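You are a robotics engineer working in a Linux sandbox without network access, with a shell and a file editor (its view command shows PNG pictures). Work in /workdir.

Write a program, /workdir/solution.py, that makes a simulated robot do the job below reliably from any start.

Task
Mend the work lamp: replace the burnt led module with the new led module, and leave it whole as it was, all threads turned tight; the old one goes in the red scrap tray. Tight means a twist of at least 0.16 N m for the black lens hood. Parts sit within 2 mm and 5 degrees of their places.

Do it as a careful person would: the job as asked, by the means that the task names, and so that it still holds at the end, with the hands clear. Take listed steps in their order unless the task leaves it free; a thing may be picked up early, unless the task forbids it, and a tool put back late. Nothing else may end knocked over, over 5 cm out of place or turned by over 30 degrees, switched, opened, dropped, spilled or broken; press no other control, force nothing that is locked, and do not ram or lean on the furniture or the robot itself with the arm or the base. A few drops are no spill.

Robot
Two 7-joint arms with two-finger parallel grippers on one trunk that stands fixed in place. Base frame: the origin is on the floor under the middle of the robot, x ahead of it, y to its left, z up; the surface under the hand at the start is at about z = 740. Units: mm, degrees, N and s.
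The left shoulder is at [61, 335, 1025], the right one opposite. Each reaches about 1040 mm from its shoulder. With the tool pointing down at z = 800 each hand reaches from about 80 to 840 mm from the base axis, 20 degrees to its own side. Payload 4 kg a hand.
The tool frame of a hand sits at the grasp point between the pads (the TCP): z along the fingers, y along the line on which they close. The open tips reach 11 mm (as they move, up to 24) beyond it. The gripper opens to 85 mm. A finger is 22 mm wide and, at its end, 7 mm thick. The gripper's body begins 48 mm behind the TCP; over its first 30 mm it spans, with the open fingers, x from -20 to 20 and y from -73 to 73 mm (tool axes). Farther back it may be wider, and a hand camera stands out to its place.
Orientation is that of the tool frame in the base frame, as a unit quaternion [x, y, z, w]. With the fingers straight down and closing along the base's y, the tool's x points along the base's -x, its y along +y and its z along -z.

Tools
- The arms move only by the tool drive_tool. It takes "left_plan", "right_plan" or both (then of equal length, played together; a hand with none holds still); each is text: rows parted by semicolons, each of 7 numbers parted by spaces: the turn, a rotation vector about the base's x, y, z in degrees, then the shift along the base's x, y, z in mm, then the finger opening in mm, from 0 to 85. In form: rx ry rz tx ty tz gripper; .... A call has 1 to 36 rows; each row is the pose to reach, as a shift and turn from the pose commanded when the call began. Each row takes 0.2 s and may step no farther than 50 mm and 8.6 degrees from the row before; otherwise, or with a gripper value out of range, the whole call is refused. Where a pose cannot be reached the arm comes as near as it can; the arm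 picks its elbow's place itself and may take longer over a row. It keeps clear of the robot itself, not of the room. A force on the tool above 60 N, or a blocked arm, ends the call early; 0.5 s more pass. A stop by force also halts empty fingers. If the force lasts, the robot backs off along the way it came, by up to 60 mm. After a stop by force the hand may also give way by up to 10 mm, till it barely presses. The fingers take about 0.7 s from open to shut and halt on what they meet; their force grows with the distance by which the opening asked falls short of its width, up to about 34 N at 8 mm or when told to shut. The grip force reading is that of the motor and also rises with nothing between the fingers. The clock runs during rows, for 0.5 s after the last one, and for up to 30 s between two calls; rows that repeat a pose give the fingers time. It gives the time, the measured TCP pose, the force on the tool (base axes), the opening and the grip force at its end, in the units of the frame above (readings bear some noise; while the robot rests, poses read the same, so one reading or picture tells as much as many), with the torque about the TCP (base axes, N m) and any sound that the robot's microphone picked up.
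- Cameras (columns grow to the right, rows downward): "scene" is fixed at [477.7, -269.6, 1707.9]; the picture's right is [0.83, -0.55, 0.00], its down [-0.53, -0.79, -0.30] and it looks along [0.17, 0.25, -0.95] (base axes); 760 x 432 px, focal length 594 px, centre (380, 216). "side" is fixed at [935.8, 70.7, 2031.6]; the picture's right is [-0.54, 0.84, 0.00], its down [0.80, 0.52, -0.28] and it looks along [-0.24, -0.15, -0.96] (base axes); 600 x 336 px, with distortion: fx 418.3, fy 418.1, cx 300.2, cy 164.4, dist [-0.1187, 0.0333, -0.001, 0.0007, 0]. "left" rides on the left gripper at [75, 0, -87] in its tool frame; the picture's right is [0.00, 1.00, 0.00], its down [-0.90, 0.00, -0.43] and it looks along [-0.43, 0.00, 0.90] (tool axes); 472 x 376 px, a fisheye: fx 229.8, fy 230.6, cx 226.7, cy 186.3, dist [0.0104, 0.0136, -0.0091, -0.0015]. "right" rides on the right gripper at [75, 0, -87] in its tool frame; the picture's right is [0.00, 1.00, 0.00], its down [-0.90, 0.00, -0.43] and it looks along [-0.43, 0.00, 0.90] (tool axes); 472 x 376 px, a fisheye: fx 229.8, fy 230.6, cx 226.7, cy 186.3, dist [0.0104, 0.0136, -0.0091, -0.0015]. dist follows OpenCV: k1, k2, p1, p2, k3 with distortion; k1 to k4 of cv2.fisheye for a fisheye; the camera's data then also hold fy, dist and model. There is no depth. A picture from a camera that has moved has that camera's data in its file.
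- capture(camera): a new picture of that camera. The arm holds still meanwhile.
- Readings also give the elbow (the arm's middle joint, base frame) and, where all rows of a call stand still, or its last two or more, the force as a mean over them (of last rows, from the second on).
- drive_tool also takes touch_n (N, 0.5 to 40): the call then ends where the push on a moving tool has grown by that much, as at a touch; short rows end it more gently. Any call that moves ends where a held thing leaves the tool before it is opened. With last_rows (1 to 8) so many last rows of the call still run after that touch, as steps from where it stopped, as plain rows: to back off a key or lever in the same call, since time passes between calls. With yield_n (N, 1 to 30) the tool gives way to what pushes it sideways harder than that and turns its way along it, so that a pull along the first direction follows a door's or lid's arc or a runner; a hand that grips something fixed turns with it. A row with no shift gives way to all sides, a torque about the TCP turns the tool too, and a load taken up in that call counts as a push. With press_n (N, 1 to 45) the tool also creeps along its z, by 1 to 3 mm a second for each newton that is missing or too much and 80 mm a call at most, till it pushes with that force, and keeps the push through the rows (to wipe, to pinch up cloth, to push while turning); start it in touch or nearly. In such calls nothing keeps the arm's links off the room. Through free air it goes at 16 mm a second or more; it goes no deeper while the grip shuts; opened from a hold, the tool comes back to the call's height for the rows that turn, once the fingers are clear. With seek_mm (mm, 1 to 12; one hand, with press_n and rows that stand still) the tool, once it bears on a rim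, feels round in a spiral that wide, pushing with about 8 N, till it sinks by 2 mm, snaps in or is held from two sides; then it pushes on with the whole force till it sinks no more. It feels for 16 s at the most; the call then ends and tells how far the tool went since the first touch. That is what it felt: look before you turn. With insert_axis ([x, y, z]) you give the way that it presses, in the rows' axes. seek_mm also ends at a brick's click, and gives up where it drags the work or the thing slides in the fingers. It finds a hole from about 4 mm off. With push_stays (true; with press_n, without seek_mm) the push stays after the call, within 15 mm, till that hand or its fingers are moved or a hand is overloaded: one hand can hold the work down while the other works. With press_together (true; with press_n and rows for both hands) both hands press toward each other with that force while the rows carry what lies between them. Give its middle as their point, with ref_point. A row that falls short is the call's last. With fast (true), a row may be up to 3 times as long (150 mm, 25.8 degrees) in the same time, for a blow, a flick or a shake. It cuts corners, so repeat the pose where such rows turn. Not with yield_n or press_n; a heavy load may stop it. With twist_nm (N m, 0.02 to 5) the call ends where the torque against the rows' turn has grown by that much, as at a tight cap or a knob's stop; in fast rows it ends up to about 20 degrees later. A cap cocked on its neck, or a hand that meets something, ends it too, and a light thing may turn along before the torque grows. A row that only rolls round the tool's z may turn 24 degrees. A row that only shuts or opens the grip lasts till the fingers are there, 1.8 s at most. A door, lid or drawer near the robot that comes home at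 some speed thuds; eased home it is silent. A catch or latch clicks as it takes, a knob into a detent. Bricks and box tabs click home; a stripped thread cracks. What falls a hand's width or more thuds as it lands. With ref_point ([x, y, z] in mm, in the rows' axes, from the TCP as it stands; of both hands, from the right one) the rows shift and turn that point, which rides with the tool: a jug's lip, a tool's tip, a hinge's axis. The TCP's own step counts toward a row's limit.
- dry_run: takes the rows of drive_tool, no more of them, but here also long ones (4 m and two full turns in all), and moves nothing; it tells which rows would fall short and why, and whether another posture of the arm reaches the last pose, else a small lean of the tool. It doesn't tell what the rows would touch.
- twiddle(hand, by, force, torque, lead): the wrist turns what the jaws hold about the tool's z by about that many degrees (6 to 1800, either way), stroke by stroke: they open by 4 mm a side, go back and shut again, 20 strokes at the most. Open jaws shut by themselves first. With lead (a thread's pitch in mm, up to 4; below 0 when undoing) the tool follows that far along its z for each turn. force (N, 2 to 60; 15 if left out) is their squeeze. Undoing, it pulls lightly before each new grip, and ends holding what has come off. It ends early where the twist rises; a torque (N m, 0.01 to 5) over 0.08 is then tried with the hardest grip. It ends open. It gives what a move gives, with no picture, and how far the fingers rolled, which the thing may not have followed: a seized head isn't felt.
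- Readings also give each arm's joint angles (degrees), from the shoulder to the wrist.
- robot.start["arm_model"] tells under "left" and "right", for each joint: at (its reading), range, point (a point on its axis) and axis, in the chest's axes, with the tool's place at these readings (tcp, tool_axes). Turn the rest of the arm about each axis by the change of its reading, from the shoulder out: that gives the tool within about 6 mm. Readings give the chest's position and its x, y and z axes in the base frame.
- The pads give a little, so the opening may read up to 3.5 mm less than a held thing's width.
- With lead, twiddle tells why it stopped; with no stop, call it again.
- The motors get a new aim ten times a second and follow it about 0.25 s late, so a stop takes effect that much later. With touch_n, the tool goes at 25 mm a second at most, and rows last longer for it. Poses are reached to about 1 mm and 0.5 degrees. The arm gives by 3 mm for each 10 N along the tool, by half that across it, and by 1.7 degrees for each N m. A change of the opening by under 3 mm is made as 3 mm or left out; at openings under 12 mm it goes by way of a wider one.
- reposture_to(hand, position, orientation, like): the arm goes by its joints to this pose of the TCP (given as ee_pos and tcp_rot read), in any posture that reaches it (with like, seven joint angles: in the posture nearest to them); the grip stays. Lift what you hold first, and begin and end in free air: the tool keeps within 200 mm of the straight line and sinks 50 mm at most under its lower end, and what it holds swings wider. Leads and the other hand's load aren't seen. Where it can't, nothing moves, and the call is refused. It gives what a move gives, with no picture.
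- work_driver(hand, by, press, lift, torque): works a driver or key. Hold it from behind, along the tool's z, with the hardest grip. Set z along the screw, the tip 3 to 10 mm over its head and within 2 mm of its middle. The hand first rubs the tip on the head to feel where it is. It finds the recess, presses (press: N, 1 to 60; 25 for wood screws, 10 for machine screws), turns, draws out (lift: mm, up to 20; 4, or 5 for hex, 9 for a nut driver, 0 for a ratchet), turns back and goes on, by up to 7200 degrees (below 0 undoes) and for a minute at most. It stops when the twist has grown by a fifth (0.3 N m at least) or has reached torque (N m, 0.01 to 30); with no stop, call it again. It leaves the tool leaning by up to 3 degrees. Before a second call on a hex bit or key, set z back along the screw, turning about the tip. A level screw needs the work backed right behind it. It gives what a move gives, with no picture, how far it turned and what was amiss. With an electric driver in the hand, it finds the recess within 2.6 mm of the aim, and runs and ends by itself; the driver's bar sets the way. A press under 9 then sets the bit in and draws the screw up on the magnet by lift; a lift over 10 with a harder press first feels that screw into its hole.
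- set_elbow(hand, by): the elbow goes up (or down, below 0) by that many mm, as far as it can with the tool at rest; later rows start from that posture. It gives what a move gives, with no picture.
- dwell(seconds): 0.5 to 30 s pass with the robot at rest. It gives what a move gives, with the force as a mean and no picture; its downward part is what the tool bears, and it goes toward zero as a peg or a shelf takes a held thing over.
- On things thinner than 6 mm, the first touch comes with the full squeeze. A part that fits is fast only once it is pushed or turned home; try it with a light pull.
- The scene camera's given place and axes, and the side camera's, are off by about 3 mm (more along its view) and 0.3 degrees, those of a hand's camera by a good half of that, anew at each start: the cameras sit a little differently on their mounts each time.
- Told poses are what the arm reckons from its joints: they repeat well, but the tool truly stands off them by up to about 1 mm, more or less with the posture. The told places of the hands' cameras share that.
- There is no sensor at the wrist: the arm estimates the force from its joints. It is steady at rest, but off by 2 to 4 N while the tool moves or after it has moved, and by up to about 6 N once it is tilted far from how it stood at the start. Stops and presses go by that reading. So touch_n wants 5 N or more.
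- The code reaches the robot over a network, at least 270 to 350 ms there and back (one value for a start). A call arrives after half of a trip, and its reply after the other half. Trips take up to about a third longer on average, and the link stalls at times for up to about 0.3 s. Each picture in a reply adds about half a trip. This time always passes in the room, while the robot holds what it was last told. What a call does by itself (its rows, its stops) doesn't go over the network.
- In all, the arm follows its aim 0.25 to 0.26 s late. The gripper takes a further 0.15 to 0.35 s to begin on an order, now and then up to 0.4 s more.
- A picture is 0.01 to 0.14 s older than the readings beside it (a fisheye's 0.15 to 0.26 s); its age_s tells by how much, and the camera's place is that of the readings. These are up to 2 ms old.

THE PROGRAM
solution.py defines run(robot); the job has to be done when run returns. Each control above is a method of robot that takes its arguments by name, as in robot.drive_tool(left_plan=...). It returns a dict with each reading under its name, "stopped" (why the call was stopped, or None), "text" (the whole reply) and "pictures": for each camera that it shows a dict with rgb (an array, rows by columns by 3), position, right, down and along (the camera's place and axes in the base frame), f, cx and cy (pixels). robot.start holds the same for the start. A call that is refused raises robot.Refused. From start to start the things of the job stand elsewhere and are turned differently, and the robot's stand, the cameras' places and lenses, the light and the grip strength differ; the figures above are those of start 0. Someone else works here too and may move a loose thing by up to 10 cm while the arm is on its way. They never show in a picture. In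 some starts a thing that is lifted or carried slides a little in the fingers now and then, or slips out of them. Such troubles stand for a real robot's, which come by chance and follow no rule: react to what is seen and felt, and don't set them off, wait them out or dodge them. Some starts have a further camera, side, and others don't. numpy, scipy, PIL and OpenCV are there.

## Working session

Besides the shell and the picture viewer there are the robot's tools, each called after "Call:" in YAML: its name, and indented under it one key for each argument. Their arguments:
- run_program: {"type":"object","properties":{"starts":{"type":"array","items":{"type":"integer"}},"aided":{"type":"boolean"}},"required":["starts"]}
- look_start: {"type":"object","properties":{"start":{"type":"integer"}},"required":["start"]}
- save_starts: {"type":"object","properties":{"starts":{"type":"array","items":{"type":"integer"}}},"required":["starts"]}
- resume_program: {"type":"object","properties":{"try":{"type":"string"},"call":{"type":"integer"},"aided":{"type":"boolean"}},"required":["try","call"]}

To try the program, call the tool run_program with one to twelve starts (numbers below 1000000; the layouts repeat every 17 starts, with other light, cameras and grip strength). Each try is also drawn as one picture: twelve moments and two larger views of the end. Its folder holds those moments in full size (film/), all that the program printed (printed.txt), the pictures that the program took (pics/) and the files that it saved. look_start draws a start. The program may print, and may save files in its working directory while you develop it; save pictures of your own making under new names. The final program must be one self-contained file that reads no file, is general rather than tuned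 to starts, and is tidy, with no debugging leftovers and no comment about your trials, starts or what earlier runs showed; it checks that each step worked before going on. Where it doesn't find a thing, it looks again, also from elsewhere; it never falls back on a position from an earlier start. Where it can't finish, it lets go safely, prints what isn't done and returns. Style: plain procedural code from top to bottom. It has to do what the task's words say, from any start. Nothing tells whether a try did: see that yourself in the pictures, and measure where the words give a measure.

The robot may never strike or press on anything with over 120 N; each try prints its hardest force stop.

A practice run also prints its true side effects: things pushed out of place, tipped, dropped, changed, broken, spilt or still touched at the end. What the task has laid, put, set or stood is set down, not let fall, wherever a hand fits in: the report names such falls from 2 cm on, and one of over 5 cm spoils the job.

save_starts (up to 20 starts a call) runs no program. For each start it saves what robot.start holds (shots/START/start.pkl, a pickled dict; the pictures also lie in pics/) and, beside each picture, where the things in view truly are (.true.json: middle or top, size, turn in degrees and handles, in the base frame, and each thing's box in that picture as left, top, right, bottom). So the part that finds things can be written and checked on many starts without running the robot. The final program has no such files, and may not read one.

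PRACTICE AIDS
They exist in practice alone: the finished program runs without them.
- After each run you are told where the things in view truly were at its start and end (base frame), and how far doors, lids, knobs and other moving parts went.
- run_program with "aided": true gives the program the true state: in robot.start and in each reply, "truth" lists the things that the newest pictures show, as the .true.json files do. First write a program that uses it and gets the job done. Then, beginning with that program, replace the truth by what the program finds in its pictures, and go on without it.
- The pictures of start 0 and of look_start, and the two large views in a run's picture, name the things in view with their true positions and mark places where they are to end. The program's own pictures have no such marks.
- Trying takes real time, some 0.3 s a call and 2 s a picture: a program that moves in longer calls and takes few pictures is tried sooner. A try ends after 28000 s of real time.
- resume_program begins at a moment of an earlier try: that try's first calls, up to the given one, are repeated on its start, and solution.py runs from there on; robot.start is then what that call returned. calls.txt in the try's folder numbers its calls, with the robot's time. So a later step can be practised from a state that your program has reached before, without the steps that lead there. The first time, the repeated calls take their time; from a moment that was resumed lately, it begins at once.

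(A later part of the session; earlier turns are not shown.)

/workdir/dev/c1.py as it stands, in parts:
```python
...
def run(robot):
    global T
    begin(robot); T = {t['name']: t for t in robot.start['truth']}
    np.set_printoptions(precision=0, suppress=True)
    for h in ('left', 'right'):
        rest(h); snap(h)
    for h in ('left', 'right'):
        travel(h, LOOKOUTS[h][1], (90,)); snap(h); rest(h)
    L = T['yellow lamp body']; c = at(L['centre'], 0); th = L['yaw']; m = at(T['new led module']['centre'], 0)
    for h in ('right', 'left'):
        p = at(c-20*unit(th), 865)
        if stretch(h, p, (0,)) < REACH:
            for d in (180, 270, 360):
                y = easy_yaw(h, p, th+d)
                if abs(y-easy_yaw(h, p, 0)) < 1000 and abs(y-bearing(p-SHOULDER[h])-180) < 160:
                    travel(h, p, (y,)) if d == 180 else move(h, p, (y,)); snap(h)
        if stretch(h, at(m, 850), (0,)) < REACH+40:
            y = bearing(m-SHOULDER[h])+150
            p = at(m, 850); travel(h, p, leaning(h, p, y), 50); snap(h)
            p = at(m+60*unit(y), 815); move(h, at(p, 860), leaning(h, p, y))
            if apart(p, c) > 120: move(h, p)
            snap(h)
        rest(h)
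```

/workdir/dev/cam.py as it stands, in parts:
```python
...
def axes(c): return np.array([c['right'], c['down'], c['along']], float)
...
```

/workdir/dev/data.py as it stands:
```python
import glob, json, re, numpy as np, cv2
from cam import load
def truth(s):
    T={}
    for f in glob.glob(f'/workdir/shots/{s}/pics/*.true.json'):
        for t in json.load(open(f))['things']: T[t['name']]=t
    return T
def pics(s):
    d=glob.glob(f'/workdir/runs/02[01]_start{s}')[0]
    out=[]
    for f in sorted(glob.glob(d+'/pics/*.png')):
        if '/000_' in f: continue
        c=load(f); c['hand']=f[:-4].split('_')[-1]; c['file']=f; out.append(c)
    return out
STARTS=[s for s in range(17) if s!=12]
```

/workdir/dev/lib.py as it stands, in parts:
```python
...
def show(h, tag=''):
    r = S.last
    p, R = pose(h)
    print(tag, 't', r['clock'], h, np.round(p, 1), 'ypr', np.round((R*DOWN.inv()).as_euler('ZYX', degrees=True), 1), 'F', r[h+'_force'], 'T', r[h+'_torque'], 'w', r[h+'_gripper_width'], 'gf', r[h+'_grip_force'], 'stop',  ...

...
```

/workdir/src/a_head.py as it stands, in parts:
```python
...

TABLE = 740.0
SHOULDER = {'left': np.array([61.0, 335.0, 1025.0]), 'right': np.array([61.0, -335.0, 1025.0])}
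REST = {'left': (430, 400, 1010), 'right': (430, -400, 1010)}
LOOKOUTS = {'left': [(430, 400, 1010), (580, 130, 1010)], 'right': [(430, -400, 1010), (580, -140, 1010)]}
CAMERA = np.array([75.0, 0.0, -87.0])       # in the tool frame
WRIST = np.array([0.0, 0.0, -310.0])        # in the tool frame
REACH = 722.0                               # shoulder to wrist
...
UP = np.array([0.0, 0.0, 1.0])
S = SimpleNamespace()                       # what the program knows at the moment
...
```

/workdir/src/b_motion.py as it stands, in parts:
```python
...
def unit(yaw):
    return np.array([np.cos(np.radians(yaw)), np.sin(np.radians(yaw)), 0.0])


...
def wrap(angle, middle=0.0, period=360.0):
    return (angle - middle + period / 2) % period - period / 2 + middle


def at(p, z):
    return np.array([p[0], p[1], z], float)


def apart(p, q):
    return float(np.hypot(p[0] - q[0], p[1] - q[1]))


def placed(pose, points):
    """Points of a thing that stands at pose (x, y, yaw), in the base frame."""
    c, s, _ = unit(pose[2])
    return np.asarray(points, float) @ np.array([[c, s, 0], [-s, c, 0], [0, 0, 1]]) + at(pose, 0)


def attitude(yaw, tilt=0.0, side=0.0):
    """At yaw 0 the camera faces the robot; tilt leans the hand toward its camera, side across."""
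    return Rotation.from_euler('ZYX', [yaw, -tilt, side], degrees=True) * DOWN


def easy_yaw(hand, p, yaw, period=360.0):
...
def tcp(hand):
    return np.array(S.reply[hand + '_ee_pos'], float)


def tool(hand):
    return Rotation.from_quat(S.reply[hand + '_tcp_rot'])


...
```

View /workdir/dev/m.png

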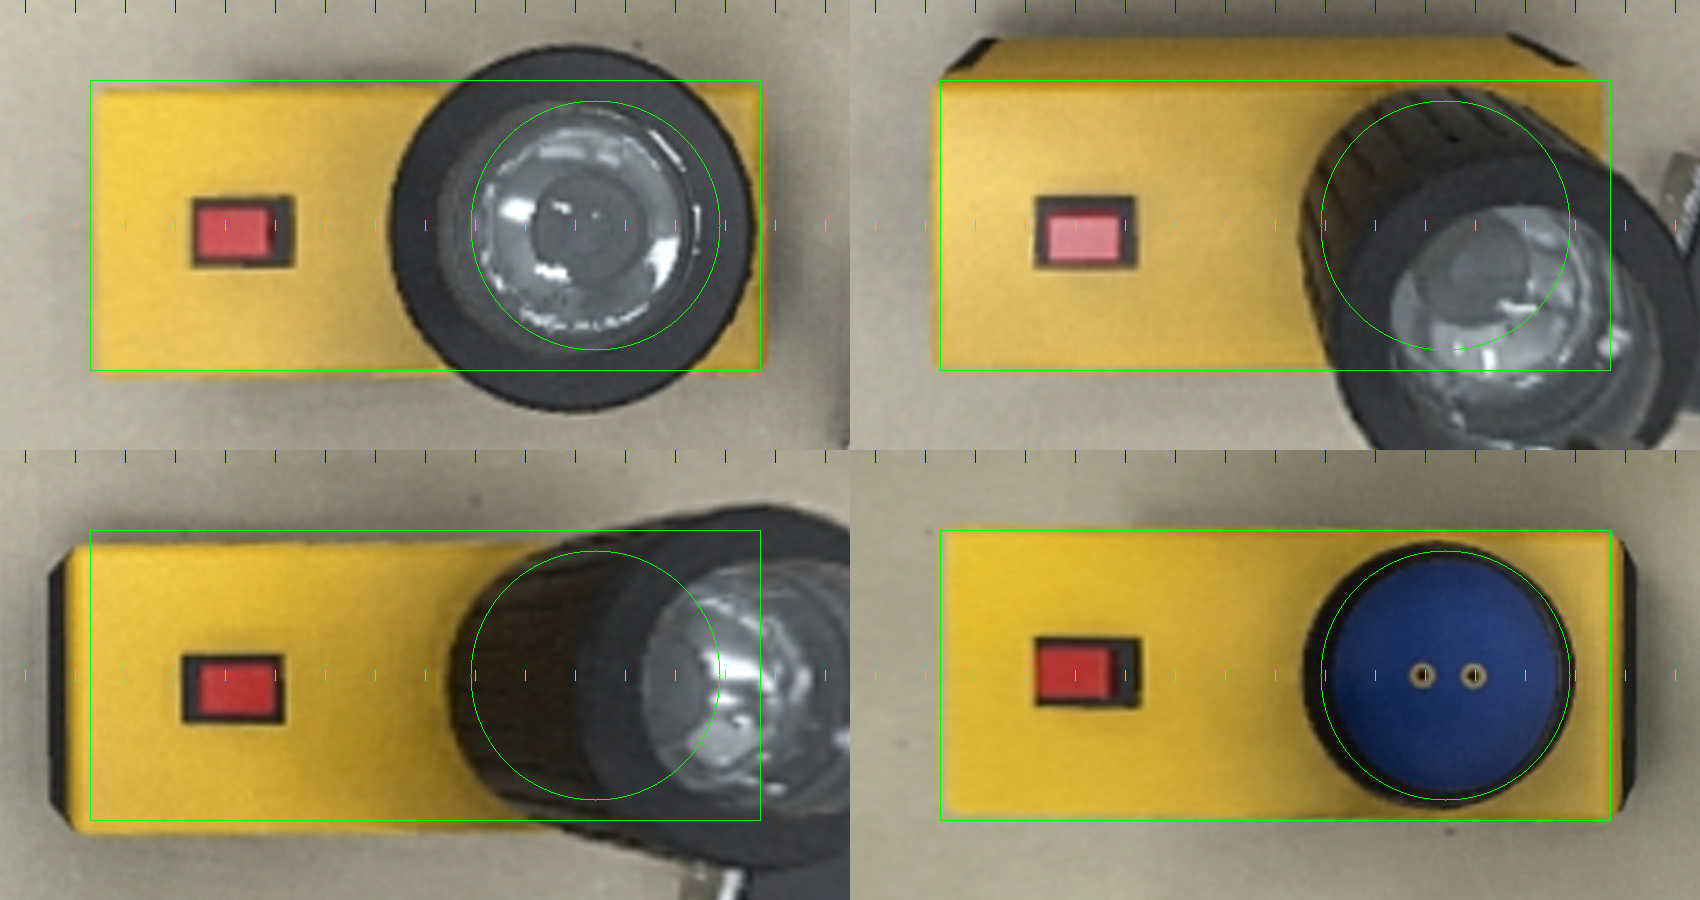

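```bash
cd /workdir; cat > src/c_see.py <<'E'

# ---------------------------------------------------------------- pictures

def look(hand):
    """A new picture of that hand's camera, with colours reckoned against the table's."""
    return develop(hand, S.robot.capture(camera=hand)['pictures'][hand])


def develop(hand, picture):
    view = SimpleNamespace(hand=hand, picture=picture, tool=tool(hand))
    view.axes = np.array([picture['right'], picture['down'], picture['along']], float)
    view.position = np.array(picture['position'], float) + view.tool.apply(S.mount_error[hand])
    rgb = cv2.GaussianBlur(np.asarray(picture['rgb'], np.float32), (0, 0), 0.7) + 6
    hue = np.stack([np.log(rgb[..., 0] / rgb[..., 1]), np.log(rgb[..., 1] / rgb[..., 2])], -1)
    bright = rgb.mean(-1) > 80
    if hand not in S.table_colour:
        ahead = to_pixels(view, grid(tcp(hand) + [60, 0, 0], 130, 10, TABLE)).round().astype(int)
        column, row = ahead[(ahead >= 0).all(-1) & (ahead < rgb.shape[1::-1]).all(-1)].T
        S.table_colour[hand] = np.median(rgb[row, column][bright[row, column]], 0)
    table = S.table_colour[hand]
    for tolerance in (0.05, 0.025):
        alike = bright & (np.abs(hue - np.log(table[:2] / table[1:])).max(-1) < tolerance)
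        if alike.sum() > 3000:
            table = np.median(rgb[alike], 0)
    r, g, b = np.moveaxis(rgb / table, -1, 0)
    view.rgb = np.dstack([r, g, b])
    view.light = (r + g + b) / 3
    view.warmth = np.log(g / b)
    view.yellow = np.clip((g - b) / 0.6, 0, 1)
    view.red = np.clip((r - 1.5 * g) / 0.25, 0, 1)
    view.dark = np.clip((0.6 - np.maximum(r, b)) / 0.25, 0, 1)
    view.silver = np.clip((b - (r + g) / 2) / 0.1, 0, 1) * (view.light > 0.4)
    view.table = np.float32((np.abs(np.log(r / g)) < 0.06) & (np.abs(view.warmth) < 0.045) & (view.light > 0.45))
    return view


def to_pixels(view, points):
    picture = view.picture
    x, y, z = np.moveaxis((points - view.position) @ view.axes.T, -1, 0)
    radius = np.hypot(x, y) + 1e-9
    angle = np.minimum(np.arctan2(radius, z), 1.4)
    scale = angle * np.polyval([*picture['dist'][3::-1], 1], angle ** 2) / radius
    return np.stack([picture['cx'] + picture['f'] * x * scale, picture['cy'] + picture['fy'] * y * scale], -1)


def sample(view, field, points):
    """What a field of the picture reads at points of the base frame."""
    pixels = to_pixels(view, np.asarray(points, float))
    return map_coordinates(field, [pixels[..., 1], pixels[..., 0]], order=1)


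def grid(centre, half, step, z):
    x, y = np.meshgrid(*[c + np.arange(-half, half + step / 2, step) for c in centre[:2]], indexing='ij')
    return np.stack([x, y, np.full_like(x, z)], -1)

E
cat > dev/off.py <<'E'
import sys, numpy as np, cv2, glob
sys.path.insert(0,'/workdir/dev')
from data import *
for f in sorted(glob.glob('/workdir/src/[a-e]_*.py')): exec(compile(open(f).read(),f,'exec'))
np.set_printoptions(precision=2,suppress=True,linewidth=200)
CA=np.array([[0,1,0],[-0.903,0,-0.430],[-0.430,0,0.903]])
def reset():
    S.table_colour={}; S.mount_error={'left':np.zeros(3),'right':np.zeros(3)}; S.reply={}
def dev(c):
    h=c.get('hand') or 'right'
    R=Rotation.from_matrix(np.array([c['right'],c['down'],c['along']]).T@CA)
    S.reply[h+'_tcp_rot']=R.as_quat(); S.reply[h+'_ee_pos']=c['position']-R.apply([75,0,-87.4])
    return develop(h,c)
def gray(x,lo=0,hi=1): return cv2.cvtColor(np.clip((x-lo)/(hi-lo)*255,0,255).astype(np.uint8),cv2.COLOR_GRAY2BGR)
def col(v,P): return np.clip(np.dstack([sample(v,v.rgb[...,k],P) for k in (2,1,0)])*150,0,255).astype(np.uint8)
def tile(ims,cols):
    ims=list(ims)
    while len(ims)%cols: ims.append(ims[0]*0)
    return np.vstack([np.hstack(ims[i:i+cols]) for i in range(0,len(ims),cols)])
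E
cat > dev/p3.py <<'E'
from off import *
ims=[]
for s in STARTS:
    reset(); T=truth(s); m=T['new led module']
    for c in pics(s):
        v=dev(c)
        if apart(v.position,m['centre'])<25 and v.position[2]<960:
            P=placed([*m['centre'][:2],m['yaw']],grid((0,0),25,.3,755))
            im=np.vstack([col(v,P),gray(sample(v,v.warmth,P),-.15,.15),gray(sample(v,v.rgb[...,0]-v.rgb[...,2],P),-.2,.3)])
            cv2.putText(im,f"{s}{c['hand'][0]} {v.position[2]:.0f}",(2,12),0,.45,(0,255,0)); ims.append(im)
print(len(ims)); cv2.imwrite('/workdir/dev/m.png',tile(ims,11))
E
cd dev; python p3.py
```

```text
22
```

View /workdir/dev/m.png

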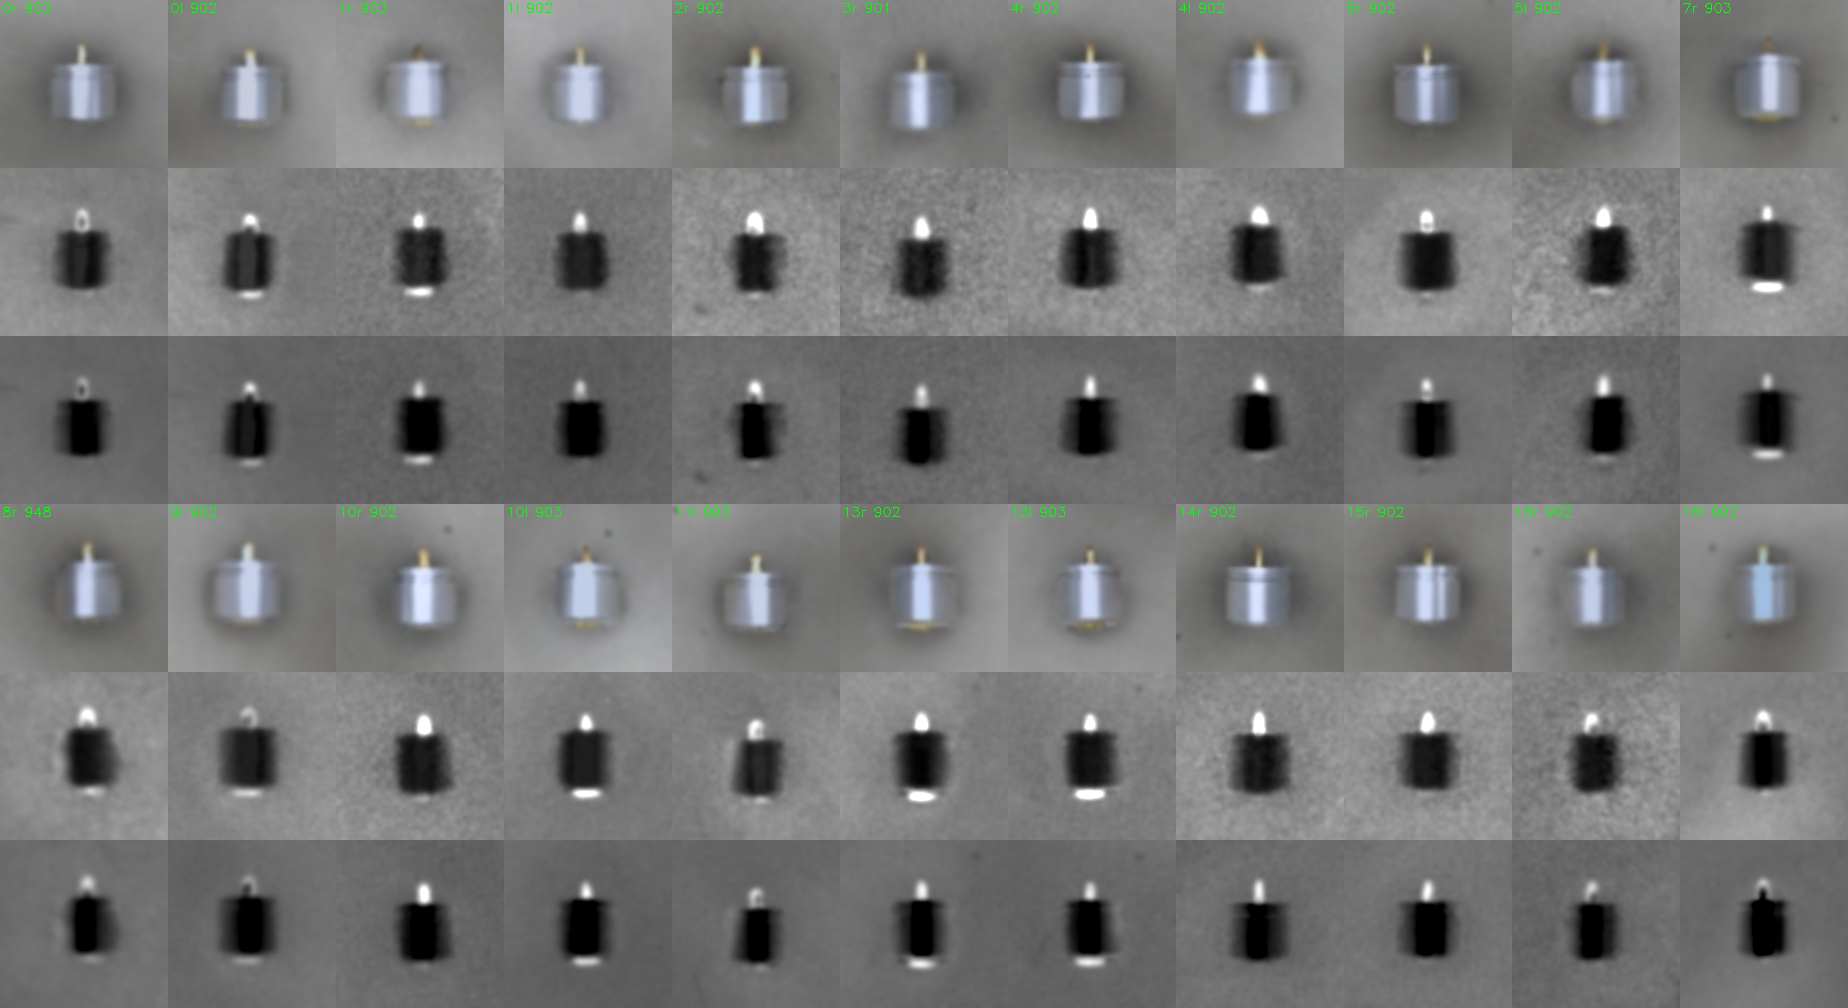

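```bash
cd /workdir; python - <<'E'
import re
p='src/b_motion.py'; s=open(p).read()
a=s.index('def placed('); b=s.index('def attitude(')
s=s[:a]+'''def placed(pose, points):
    """Points of a thing that stands at pose (x, y, yaw), in the base frame; also for many poses."""
    points = np.asarray(points, float)
    pose = np.asarray(pose, float)
    x, y, yaw = np.moveaxis(pose, -1, 0).reshape((3,) + pose.shape[:-1] + (1,) * (points.ndim - 1))
    u, v, z = np.moveaxis(points, -1, 0)
    c, s = np.cos(np.radians(yaw)), np.sin(np.radians(yaw))
    return np.stack([x + c * u - s * v, y + s * u + c * v, z + 0 * x], -1)


'''+s[b:]
open(p,'w').write(s)
E
cat > src/d_find.py <<'E'

def patches(view, field, z, smallest, largest):
    """The points of each patch, of an area in that range, that a field shows at height z."""
    ground = grid(view.position, min(500, 2.2 * (view.position[2] - z)), 2, z)
    count, labels, stats, _ = cv2.connectedComponentsWithStats(np.uint8(sample(view, field, ground) > 0.45))
    return [ground[labels == k] for k in range(1, count) if smallest < 4 * stats[k, cv2.CC_STAT_AREA] < largest]


def circle(radius, z=0.0, count=36):
    return np.array([radius * unit(a) + z * UP for a in np.arange(count) * 360 / count])


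def round_rim(radius):
    """An outline as its points and their outward normals."""
    return circle(radius), circle(1.0)


def box_rim(length, breadth, shift=0.0, spacing=3.0):
    along = [u for u in np.arange(0, 0.43 * length, spacing) for u in {u, -u}]
    across = [v for v in np.arange(0, 0.37 * breadth, spacing) for v in {v, -v}]
    rim = [(u + shift, k * breadth / 2, 0, 0, k, 0) for u in along for k in (-1, 1)]
    rim += [(k * length / 2 + shift, v, 0, k, 0, 0) for v in across for k in (-1, 1)]
    return np.hsplit(np.array(rim, float), 2)


def silhouette(view, pose, rim, low, high):
    """Set an upright thing's rim to the heights at which the camera sees its outline."""
    points, normals = rim
    facing = ((view.position - placed(pose, points)) * placed((0, 0, pose[2]), normals)).sum(-1) > 0
    return points + np.where(facing, low, high)[:, None] * UP, normals


def contrast(view, field, poses, outline, widths=(0.6, 1.2, 2.4)):
    """By how much a field is stronger inside an outline than outside, for each pose."""
    points, normals = outline
    offsets = np.array(widths)[:, None, None] * normals
    step = sample(view, field, placed(poses, points - offsets)) - sample(view, field, placed(poses, points + offsets))
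    return step.mean((-1, -2))


def climb(score, pose, step):
    """The pose of the best score nearby, and that score."""
    pose, step = np.array(pose, float), np.array(step, float)
    moves = np.array(list(itertools.product(*[(0, -1, 1) if s else (0,) for s in step])))
    for _ in range(60):
        scores = score(pose + moves * step)
        best = int(np.argmax(scores))
        pose += moves[best] * step
        step *= 0.5 if best == 0 else 1.0
        if step.max() < 0.03:
            break
    return pose, float(scores[best])


def surrounded(view, field, p, radius):
    return float(sample(view, field, circle(radius, TABLE + 5) + at(p, 0)).mean())


def best_of(found):
    found = [f for f in found if f is not None]
    return max(found, key=lambda f: f[1])[0] if found else None


# ---------------------------------------------------------------- finding things

def fit_lamp(view, pose):
    """Fit the yellow case and the frame of its switch, leaving out what the hood may hide."""
    for step in (3.0, 0.5):
        rim = box_rim(134, 58)
        points, normals = silhouette(view, pose, rim, np.where(rim[1][:, 0], LID - 5, TABLE + 2), LID - 0.8)
        seen = placed(pose, points)
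        rays = (view.position - seen) / (view.position[2] - seen[:, 2:])
        passing = np.array([seen + rays * (z - seen[:, 2:]) for z in (LID, LID + 18, LID + 37)])
        clear = np.linalg.norm((passing - socket(pose))[..., :2], axis=-1).min(0) > 33
        case = points[clear], normals[clear]
        switch = silhouette(view, pose, box_rim(20, 14, SWITCH, 1.5), LID, LID + 2)
        widths = step * np.array([0.6, 1.2, 2.0]) + 0.3
        pose, score = climb(lambda poses: 0.7 * contrast(view, view.yellow, poses, case, widths)
                            - 0.3 * contrast(view, view.yellow, poses, switch, np.minimum(widths, 2)),
                            pose, (step, step, step))
    sides = contrast(view, view.yellow, pose, case, (3.0,))
    frame = -contrast(view, view.yellow, pose, switch, (2.5,))
    paper = sample(view, view.silver, placed(pose, case[0] + 7 * case[1])).mean()
    return (pose, score) if sides > 0.35 and frame > 0.3 and paper < 0.35 else None


def find_lamp(view):
    found = []
    for patch in patches(view, view.yellow, LID, 1800, 20000):
        around = grid(patch.mean(0), 60, 2, LID)
        blanks = np.uint8(sample(view, view.yellow, around) < 0.35)
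        count, labels, stats, _ = cv2.connectedComponentsWithStats(blanks)
        for k in range(1, count):
            if 30 < stats[k, cv2.CC_STAT_AREA] < 130:
                switch = around[labels == k].mean(0)
                poses = np.array([(*(switch - SWITCH * unit(yaw))[:2], yaw) for yaw in range(-180, 180, 4)])
                rim = box_rim(134, 58)
                scores = contrast(view, view.yellow, poses, (rim[0] + LID * UP, rim[1]), (3, 6))
                found.append(fit_lamp(view, poses[np.argmax(scores)]))
    return best_of(found)


def find_tray(view):
    found = []
    for patch in patches(view, view.red, TRAY_RIM, 5000, 22000):
        (x, y), (a, b), yaw = cv2.minAreaRect(np.float32(patch[:, :2]))
        for pose in ((x, y, yaw), (x, y, yaw + 90)):
            outline = silhouette(view, pose, box_rim(120, 90), TABLE + 8, TRAY_RIM)
            pose, score = climb(lambda poses: contrast(view, view.red, poses, outline, (2, 4, 8)), pose, (4, 4, 4))
            if score > 0.4 and surrounded(view, view.table, pose, 95) > 0.4:
                found.append((pose, score))
    return best_of(found)


def fit_hood(view, pose):
    for step in (4.0, 0.5):
        outline = silhouette(view, pose, round_rim(29), TABLE + 1, TABLE + 36.5)
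        widths = step * np.array([0.6, 1.2, 2.0]) + 0.3
        pose, score = climb(lambda poses: contrast(view, view.dark, poses, outline, widths), pose, (step, step, 0))
    return (pose, score) if contrast(view, view.dark, pose, outline, (2.5,)) > 0.6 else None


def find_hood(view):
    return best_of(fit_hood(view, at(patch.mean(0), 0)) for patch in patches(view, view.dark, TABLE + 20, 1200, 6500))


def fit_reflector(view, pose):
    """Its wall mirrors the table, so only its mouth stands out."""
    mouth = circle(22, TABLE + 30), circle(1.0)
    pose, score = climb(lambda poses: contrast(view, view.silver, poses, mouth, (1.5, 3, 6)), pose, (4, 4, 0))
    return (pose, score) if score > 0.35 and surrounded(view, view.table, pose, 48) > 0.3 else None


def find_reflector(view):
    mouths = patches(view, view.silver, TABLE + 30, 800, 3200)
    return best_of(fit_reflector(view, at(patch.mean(0), 0)) for patch in mouths)


def spot_module(view):
    """Where a small silver thing lies on the table."""
    found = []
    for patch in patches(view, view.silver, TABLE + 16, 50, 650):
        middle = patch.mean(0)
        alone = surrounded(view, view.table, middle, 27)
        if alone > 0.7 and np.ptp(patch, axis=0).max() < 36:
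            found.append((at(middle, 0), alone * min(len(patch), 40)))
    return best_of(found)


def fit_module(view, p):
    """Middle of the lying module's body and the yaw toward its LED, seen from straight above."""
    z = TABLE + 19
    for _ in range(3):
        around = grid(p, 15, 0.5, z)
        weight = sample(view, view.silver, around) ** 2
        if weight.sum() < 250:
            return None
        p = (around * weight[..., None]).sum((0, 1)) / weight.sum()
    around = grid(p, 7, 0.5, z)
    gx, gy = np.gradient(sample(view, view.light, around))
    inner = np.linalg.norm(around - p, axis=-1) < 6.2
    stripes = ((gx + 1j * gy)[inner] ** 2).sum() / (gx ** 2 + gy ** 2)[inner].sum()
    pose = np.array([p[0], p[1], np.degrees(np.angle(stripes)) / 2 + 90])
    ends = np.hsplit(np.array([(k * BODY / 2, v, z, k, 0, 0) for k in (-1, 1) for v in (-5, -4, -3, -2, 2, 3, 4, 5)]), 2)
    poses = np.array([pose + u * unit(pose[2]) for u in np.arange(-3, 3, 0.1)])
    scores = contrast(view, view.silver + view.light, poses, ends)
    pose = poses[np.argmax(scores)]
    beyond = np.array([[[(k * u, v, z - 5) for u in (11.5, 12.5, 13.5)] for v in np.arange(-6, 6.1, 0.5)] for k in (-1, 1)])
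    brass = sample(view, view.warmth + 0.2 * view.light, placed(pose, beyond)).mean(-1)
    behind, ahead = brass.max(-1) - np.median(brass, -1)
    S.dbg = abs(stripes), scores.max(), behind, ahead
    if abs(stripes) < 0.5 or scores.max() < 0.4 or abs(behind - ahead) < 0.03:
        return None
    return pose + (180 * UP if ahead > behind else 0)


def find_holes(view, lamp):
    """Middle and direction of the socket's two brass rings, or None if they don't show."""
    rings = [circle(1.0, count=12) * radius + (u, 0, LID) for radius in (1.9, 3.4, 0.3) for u in (-PIN, PIN)]
    rings = np.array(rings).reshape(3, -1, 3)

    def score(poses):
        return sample(view, view.rgb[..., 0], placed(poses, rings)).mean(-1) @ (1, -0.7, -0.3)

    poses = at(grid(socket(lamp), 4, 0.5, lamp[2]).reshape(-1, 3).T, 0) if False else grid(socket(lamp), 4, 0.5, lamp[2]).reshape(-1, 3)
    pose, clearness = climb(score, poses[np.argmax(score(poses))], (0.3, 0.3, 0))
    blue = sample(view, view.warmth, placed(pose, [(0, v, LID) for v in (-6, -4, 4, 6)])).mean()
    S.dbg = clearness, blue
    return pose if clearness > 0.05 and blue < -0.3 else None

E
sed -i 's/    poses = at(grid(socket(lamp), 4, 0.5, lamp\[2\]).reshape(-1, 3).T, 0) if False else /    poses = /' src/d_find.py
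python - <<'E'
p='/workdir/src/a_head.py'; s=open(p).read()
s=s.replace("TABLE = 740.0\n","""TABLE = 740.0
LID = TABLE + 42                            # top of the lamp's case and floor of its socket
TRAY_RIM = TABLE + 28
SOCKET, SWITCH = 34.0, -38.0                # from the lamp's middle, along it
BODY, PIN = 17.0, 5.0                       # a module's length, and how far its pins are off its axis
""")
open(p,'w').write(s)
p='/workdir/src/b_motion.py'; s=open(p).read()
s=s.replace('def attitude(','''def socket(lamp):
    return placed(lamp, (SOCKET, 0, LID))


def attitude(''')
open(p,'w').write(s)
E
cat > dev/p4.py <<'E'
from off import *
import time
def err(f,t,per=360):
    if f is None: return '      -        '
    return '%5.1f %5.1f %5.1f'%(f[0]-t['centre'][0],f[1]-t['centre'][1],wrap(f[2]-t['yaw'],0,per))
for s in map(int,sys.argv[1:]):
    reset(); T=truth(s)
    for c in pics(s):
        v=dev(c); t0=time.time()
        m=spot_module(v); fm=None
        if m is not None and apart(v.position,m)<30 and v.position[2]<960: fm=fit_module(v,m)
        h,r=find_hood(v),find_reflector(v)
        print(s,c['hand'][0],v.position.round().astype(int),'L',err(find_lamp(v),T['yellow lamp body']),'T',err(find_tray(v),T['red scrap tray'],180),'M',err(m,T['new led module'])[:11],
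          *((err(fm,T['new led module']),np.array(S.dbg)) if fm is not None else ()), *(('HOOD',h) if h is not None else ()),*(('REFL',r) if r is not None else ()))
E
cd dev; time python p4.py 0 1 2 4
```

```text
0 l [ 430  325 1097] L       -         T       -         M       -    
0 r [ 430 -476 1098] L       -         T       -         M       -    
0 l [ 579   54 1097] L       -         T  -0.1  -0.7  -0.2 M       -    
0 r [ 580 -215 1097] L   1.2  -0.6   0.6 T   1.2  -5.5   2.6 M  -0.4  -0.7
0 r [ 755 -202  953] L   1.7  -1.0   0.1 T       -         M  -1.6  -2.8 REFL [ 440.35 -261.94    0.  ]
0 r [ 787 -100  953] L   0.3  -1.0  -0.4 T       -         M  -4.9  -1.8
0 r [684 -69 953] L  -0.3  -1.3   0.1 T       -         M  -3.6  -2.7 REFL [ 763.25 -221.3     0.  ]
0 r [ 663 -158  938] L  -0.4  -0.7   0.8 T       -         M  -2.9  -1.8
0 r [ 604 -148  903] L       -         T       -         M  -2.3  -0.7  -1.9  -0.8   0.3 [0.95 1.16 0.   0.13]
0 l [ 607 -214  940] L  -2.3  -2.2   1.6 T       -         M  -2.6  -1.8 REFL [ 642.29 -258.42    0.  ]
0 l [ 593 -159  902] L  -3.7  -0.9   1.8 T       -         M  -3.0  -0.3  -2.8  -0.9   0.2 [0.96 1.09 0.01 0.2 ]
1 l [ 430  325 1098] L       -         T       -         M       -    
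1 r [ 430 -476 1097] L       -         T       -         M   5.4   2.4
1 l [ 580   54 1097] L       -         T   6.6  -1.4  -0.4 M   4.9   0.4
1 r [ 579 -216 1097] L   1.3  -2.4  -0.3 T       -         M   3.2   1.2 REFL [ 574.19 -210.73    0.  ]
1 r [ 580 -224  953] L   1.4  -2.3  -0.4 T       -         M   4.3   2.5 REFL [ 564.67 -194.65    0.  ]
1 r [ 623 -126  953] L   0.6  -0.9  -0.7 T   4.7  -5.1   4.1 M       -    
1 r [526 -84 952] L  -0.4  -1.1  -0.5 T       -         M   1.5   1.4 REFL [ 588.75 -242.91    0.  ]
1 r [371 -77 938] L       -         T   5.3   1.7   0.2 M   0.5   2.4
1 r [314 -93 903] L       -         T       -         M   0.1   1.9   0.3   1.8   0.7 [0.94 1.16 0.11 0.02]
1 l [ 580 -223  953] L   2.6  -2.1  -0.0 T       -         M       -     REFL [ 574.97 -193.82    0.  ]
1 l [ 624 -126  952] L   0.3   0.9  -0.6 T   5.2  -2.1  -0.4 M       -    
1 l [526 -83 952] L  -2.4  -0.4   0.0 T       -         M   0.5   0.8 REFL [ 581.71 -241.85    0.  ]
1 l [ 297 -171  938] L       -         T       -         M   2.5   2.4
1 l [ 298 -110  902] L       -         T       -         M   2.5   2.1   2.3   1.8  -1.3 [0.96 1.03 0.17 0.  ]
2 l [ 430  324 1098] L       -         T       -         M       -    
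2 r [ 429 -476 1097] L       -         T       -         M  -2.5   0.5
2 l [ 580   54 1097] L       -         T  -2.5  -1.6  -0.7 M       -     REFL [381.46 -16.14   0.  ]
2 r [ 580 -218 1097] L  -1.4   0.5  -0.1 T   3.4   4.0  -2.5 M  -3.4   0.6
2 r [455 -77 952] L  -1.0   0.6   0.2 T  -3.7  -0.2  -0.5 M  -3.1   1.5 REFL [ 583.35 -348.55    0.  ]
2 r [ 537 -144  952] L  -2.3   0.2   0.1 T  -4.4  -2.3  -0.0 M       -    
2 r [604 -61 952] L  -1.4  -0.2   0.2 T       -         M  -4.7  -1.7 REFL [ 610.4  -352.85    0.  ]
2 r [ 731 -317  938] L       -         T       -         M  -3.9  -1.8
2 r [ 676 -292  902] L       -         T       -         M  -2.5  -1.9  -2.5  -1.8   0.7 [0.94 1.19 0.02 0.29]
2 l [456 -75 953] L  -4.1   0.7   0.5 T  -7.6  -1.3  -1.1 M  -6.3   1.9 REFL [ 587.39 -349.31    0.  ]
2 l [ 538 -143  953] L  -2.0  -2.0  -0.1 T  -3.7  -3.8  -0.8 M       -    
2 l [605 -61 952] L   1.8  -0.1   0.1 T       -         M  -2.0  -0.1 REFL [445.86 -79.03   0.  ]
4 l [ 430  325 1098] L       -         T  -5.1   0.7   0.0 M       -    
4 r [ 429 -475 1097] L       -         T       -         M       -    
4 l [ 580   56 1098] L       -         T  -0.7  -6.5  -2.2 M  -0.1  -0.8 REFL [383.39 -14.53   0.  ]
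4 r [ 579 -215 1097] L  -0.6  -1.4   0.9 T  -3.8  -1.2   2.8 M  -0.7  -1.5 REFL [ 611.38 -125.09    0.  ]
4 r [ 618 -151  952] L  -1.0  -1.2   0.3 T       -         M       -     REFL [382.52 176.84   0.  ]
4 r [670 -59 952] L  -0.8   1.2   0.4 T       -         M  -0.7   1.7 REFL [ 361.7 -137.6    0. ]
4 r [577  -7 952] L  -3.3   2.3   0.2 T       -         M  -2.8   3.1
4 r [752  47 944] L       -         T  -6.2  -8.9   1.5 M  -3.8  -0.6
4 r [700  50 902] L  -1.4  -2.5   0.9 T       -         M  -1.8  -0.2  -1.6  -0.4   0.1 [0.88 1.26 0.01 0.25]
4 l [ 620 -152  953] L   2.3  -2.6   0.5 T       -         M       -     REFL [ 602.3  -207.62    0.  ]
4 l [671 -58 953] L  -0.0  -0.5  -0.4 T       -         M  -2.1  -1.8
4 l [578  -6 953] L  -0.9  -0.5   0.4 T       -         M  -2.5  -2.5
4 l [729 -12 937] L   2.0   0.9  -0.4 T       -         M  -0.7  -0.9 REFL [427.9  -95.29   0.  ]
4 l [695  38 902] L       -         T       -         M  -1.1   0.2  -0.7  -0.1  -1.7 [0.95 1.12 0.02 0.24]
real	0m8.285s
user	0m8.194s
sys	0m0.381s
```

```bash
cd /workdir; ls; ls src dev runs | head -120; cat src/a_head.py src/b_motion.py
```

```text
dev
pics
runs
shots
solution.py
src
start0
dev:
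c1.py
cam.py
data.py
e1.py
e10.py
e11.py
e12.py
e13.py
e14.py
e2.py
e3.py
e4.py
e5.py
e6.py
e7.py
e8.py
e9.py
g1.py
g2.py
g3.py
k2.py
k3.py
kin.py
lib.py
m.png
m2.png
mk.sh
mk2.sh
mont.py
off.py
ov.py
ov0.png
ov1.png
ov2.png
p1.py
p2.py
p3.py
p4.py
z.py
z1.png
z2.png

runs:
002_start0
003_start12
004_start12
005_start12
006_start12
007_start12
008_start12
009_start12
012_start12
013_start12
014_start12
015_start12
016_start12
017_start12
018_start12
019_start12
020_start0
020_start1
020_start2
020_start3
020_start4
020_start5
020_start6
020_start7
020_start8
021_start10
021_start11
021_start13
021_start14
021_start15
021_start16
021_start9

src:
a_head.py
b_motion.py
c_see.py
d_find.py
"""Mend the work lamp: open it, swap its LED module, scrap the old one and close it tight.

The right hand works from above; the left one holds the lamp, pulls the old module and turns
the new one upright.  Everything is found with the two hand cameras.  Units: mm, degrees, N.
"""
import itertools
from types import SimpleNamespace

import cv2
import numpy as np
from scipy.ndimage import map_coordinates
from scipy.spatial.transform import Rotation

TABLE = 740.0
LID = TABLE + 42                            # top of the lamp's case and floor of its socket
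TRAY_RIM = TABLE + 28
SOCKET, SWITCH = 34.0, -38.0                # from the lamp's middle, along it
BODY, PIN = 17.0, 5.0                       # a module's length, and how far its pins are off its axis
SHOULDER = {'left': np.array([61.0, 335.0, 1025.0]), 'right': np.array([61.0, -335.0, 1025.0])}
REST = {'left': (430, 400, 1010), 'right': (430, -400, 1010)}
LOOKOUTS = {'left': [(430, 400, 1010), (580, 130, 1010)], 'right': [(430, -400, 1010), (580, -140, 1010)]}
CAMERA = np.array([75.0, 0.0, -87.0])       # in the tool frame
WRIST = np.array([0.0, 0.0, -310.0])        # in the tool frame
REACH = 722.0                               # shoulder to wrist
TRAVEL = 890.0                              # height at which a hand clears everything on the table
DOWN = Rotation.from_quat([0, 1, 0, 0])
UP = np.array([0.0, 0.0, 1.0])

S = SimpleNamespace()                       # what the program knows at the moment


class Trouble(Exception):
    """A step could not be done."""


# ---------------------------------------------------------------- geometry

def unit(yaw):
    return np.array([np.cos(np.radians(yaw)), np.sin(np.radians(yaw)), 0.0])


def bearing(v):
    return float(np.degrees(np.arctan2(v[1], v[0])))


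def wrap(angle, middle=0.0, period=360.0):
    return (angle - middle + period / 2) % period - period / 2 + middle


def at(p, z):
    return np.array([p[0], p[1], z], float)


def apart(p, q):
    return float(np.hypot(p[0] - q[0], p[1] - q[1]))


def placed(pose, points):
    """Points of a thing that stands at pose (x, y, yaw), in the base frame; also for many poses."""
    points = np.asarray(points, float)
    pose = np.asarray(pose, float)
    x, y, yaw = np.moveaxis(pose, -1, 0).reshape((3,) + pose.shape[:-1] + (1,) * (points.ndim - 1))
    u, v, z = np.moveaxis(points, -1, 0)
    c, s = np.cos(np.radians(yaw)), np.sin(np.radians(yaw))
    return np.stack([x + c * u - s * v, y + s * u + c * v, z + 0 * x], -1)


def socket(lamp):
    return placed(lamp, (SOCKET, 0, LID))


def attitude(yaw, tilt=0.0, side=0.0):
    """At yaw 0 the camera faces the robot; tilt leans the hand toward its camera, side across."""
    return Rotation.from_euler('ZYX', [yaw, -tilt, side], degrees=True) * DOWN


def easy_yaw(hand, p, yaw, period=360.0):
    """The equivalent of yaw that keeps the wrist farthest from the ends of its travel."""
    return wrap(yaw, bearing(at(p, 0) - SHOULDER[hand]) + 180, period)


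def stretch(hand, p, angles):
    return float(np.linalg.norm(p + attitude(*angles).apply(WRIST) - SHOULDER[hand]))


def leaning(hand, p, yaw):
    """Angles of a downward hand at p that leans toward its shoulder as far as reach demands."""
    across = np.radians(yaw - bearing(p - SHOULDER[hand]))
    for lean in range(0, 26, 2):
        angles = (yaw, lean * np.cos(across), -lean * np.sin(across))
        if stretch(hand, p, angles) < REACH:
            break
    return angles


# ---------------------------------------------------------------- moving

def tcp(hand):
    return np.array(S.reply[hand + '_ee_pos'], float)


def tool(hand):
    return Rotation.from_quat(S.reply[hand + '_tcp_rot'])


def width(hand):
    return S.reply[hand + '_gripper_width']


def call(control, **arguments):
    S.reply = getattr(S.robot, control)(**arguments)
    return S.reply


def take_bearings(hand):
    """Go on from the pose in which the hand really is."""
    S.aim[hand] = tcp(hand), tool(hand)
    if tool(hand).apply(UP)[2] < -0.995:
        roll = S.reply[hand + '_joint angles'][6] * (1 if hand == 'right' else -1)
        yaw, tilt, side = (tool(hand) * DOWN.inv()).as_euler('ZYX', degrees=True)
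        S.angles[hand] = np.array([wrap(yaw, bearing(tcp(hand) - SHOULDER[hand]) + 180 + roll), -tilt, side])


def drive(hand, p, angles=None, step=40.0, **options):
    """Move in a straight line; returns why the hand stopped short, or None."""
    p0, a0 = S.aim[hand][0], S.angles[hand]
    a1 = a0 if angles is None else np.append(angles, [0.0, 0.0])[:3]
    count = int(max(np.linalg.norm(p - p0) / step, np.abs(a1 - a0).sum() / 7.5)) + 1
    for first in range(0, count, 20):
        origin, turned = S.aim[hand]
        rows = []
        for share in np.arange(first + 1, min(first + 20, count) + 1) / count:
            S.angles[hand] = a0 + (a1 - a0) * share
            S.aim[hand] = p0 + (p - p0) * share, attitude(*S.angles[hand])
            turn = (S.aim[hand][1] * turned.inv()).as_rotvec(degrees=True)
            rows.append(' '.join('%.3f' % v for v in (*turn, *(S.aim[hand][0] - origin), S.opening[hand])))
        stopped = call('drive_tool', **{hand + '_plan': ';'.join(rows)}, **options)['stopped']
        if stopped:
            take_bearings(hand)
            return stopped
    return None


def move(hand, p, angles=None, opening=None, within=1.5, step=40.0):
    """Move through free air and make sure that the hand got there."""
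    p = np.array(p, float)
    angles = np.append(S.angles[hand] if angles is None else angles, [0.0, 0.0])[:3]
    if opening is not None:
        S.opening[hand] = opening
    for _ in range(5):
        stopped = drive(hand, p, angles, step)
        if stopped and 'left the tool' not in stopped:
            raise Trouble('the %s hand was stopped on its way: %s' % (hand, stopped))
        miss = np.linalg.norm(tcp(hand) - p)
        skew = np.degrees((tool(hand) * attitude(*angles).inv()).magnitude())
        if miss < within and skew < max(0.3, 0.5 * within):
            return
        take_bearings(hand)
    if miss > 4 or skew > 3:
        raise Trouble('the %s hand does not reach %s' % (hand, np.round(p)))


def stand(hand, rows=1, **options):
    """Rows that stand still, to grip or to press."""
    return call('drive_tool', **{hand + '_plan': ';'.join(['0 0 0 0 0 0 %.1f' % S.opening[hand]] * rows)}, **options)


def grip(hand, opening):
    S.opening[hand] = opening
    stand(hand)
    return width(hand)


def rise(hand, z=TRAVEL):
    if tcp(hand)[2] < z - 2:
        move(hand, at(S.aim[hand][0], z), within=3)


def travel(hand, p, angles=None, opening=None, within=1.5):
    """Up, across and down to p."""
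    rise(hand)
    if p[2] < TRAVEL - 2:
        move(hand, at(p, TRAVEL), angles, opening, within=3)
    move(hand, p, angles, opening, within)


def rest(hand):
    travel(hand, REST[hand], (90,), within=4)


def touch(hand, p, force=7.0):
    """Go slowly toward p; True if the hand met something on the way."""
    return drive(hand, np.array(p, float), step=4.0, touch_n=force) is not None


def begin(robot):
    S.robot, S.reply = robot, robot.start
    S.aim, S.angles, S.table_colour = {}, {}, {}
    S.opening = {'left': 85.0, 'right': 85.0}
    S.mount_error = {'left': np.zeros(3), 'right': np.zeros(3)}
    for hand in ('left', 'right'):
        take_bearings(hand)
```

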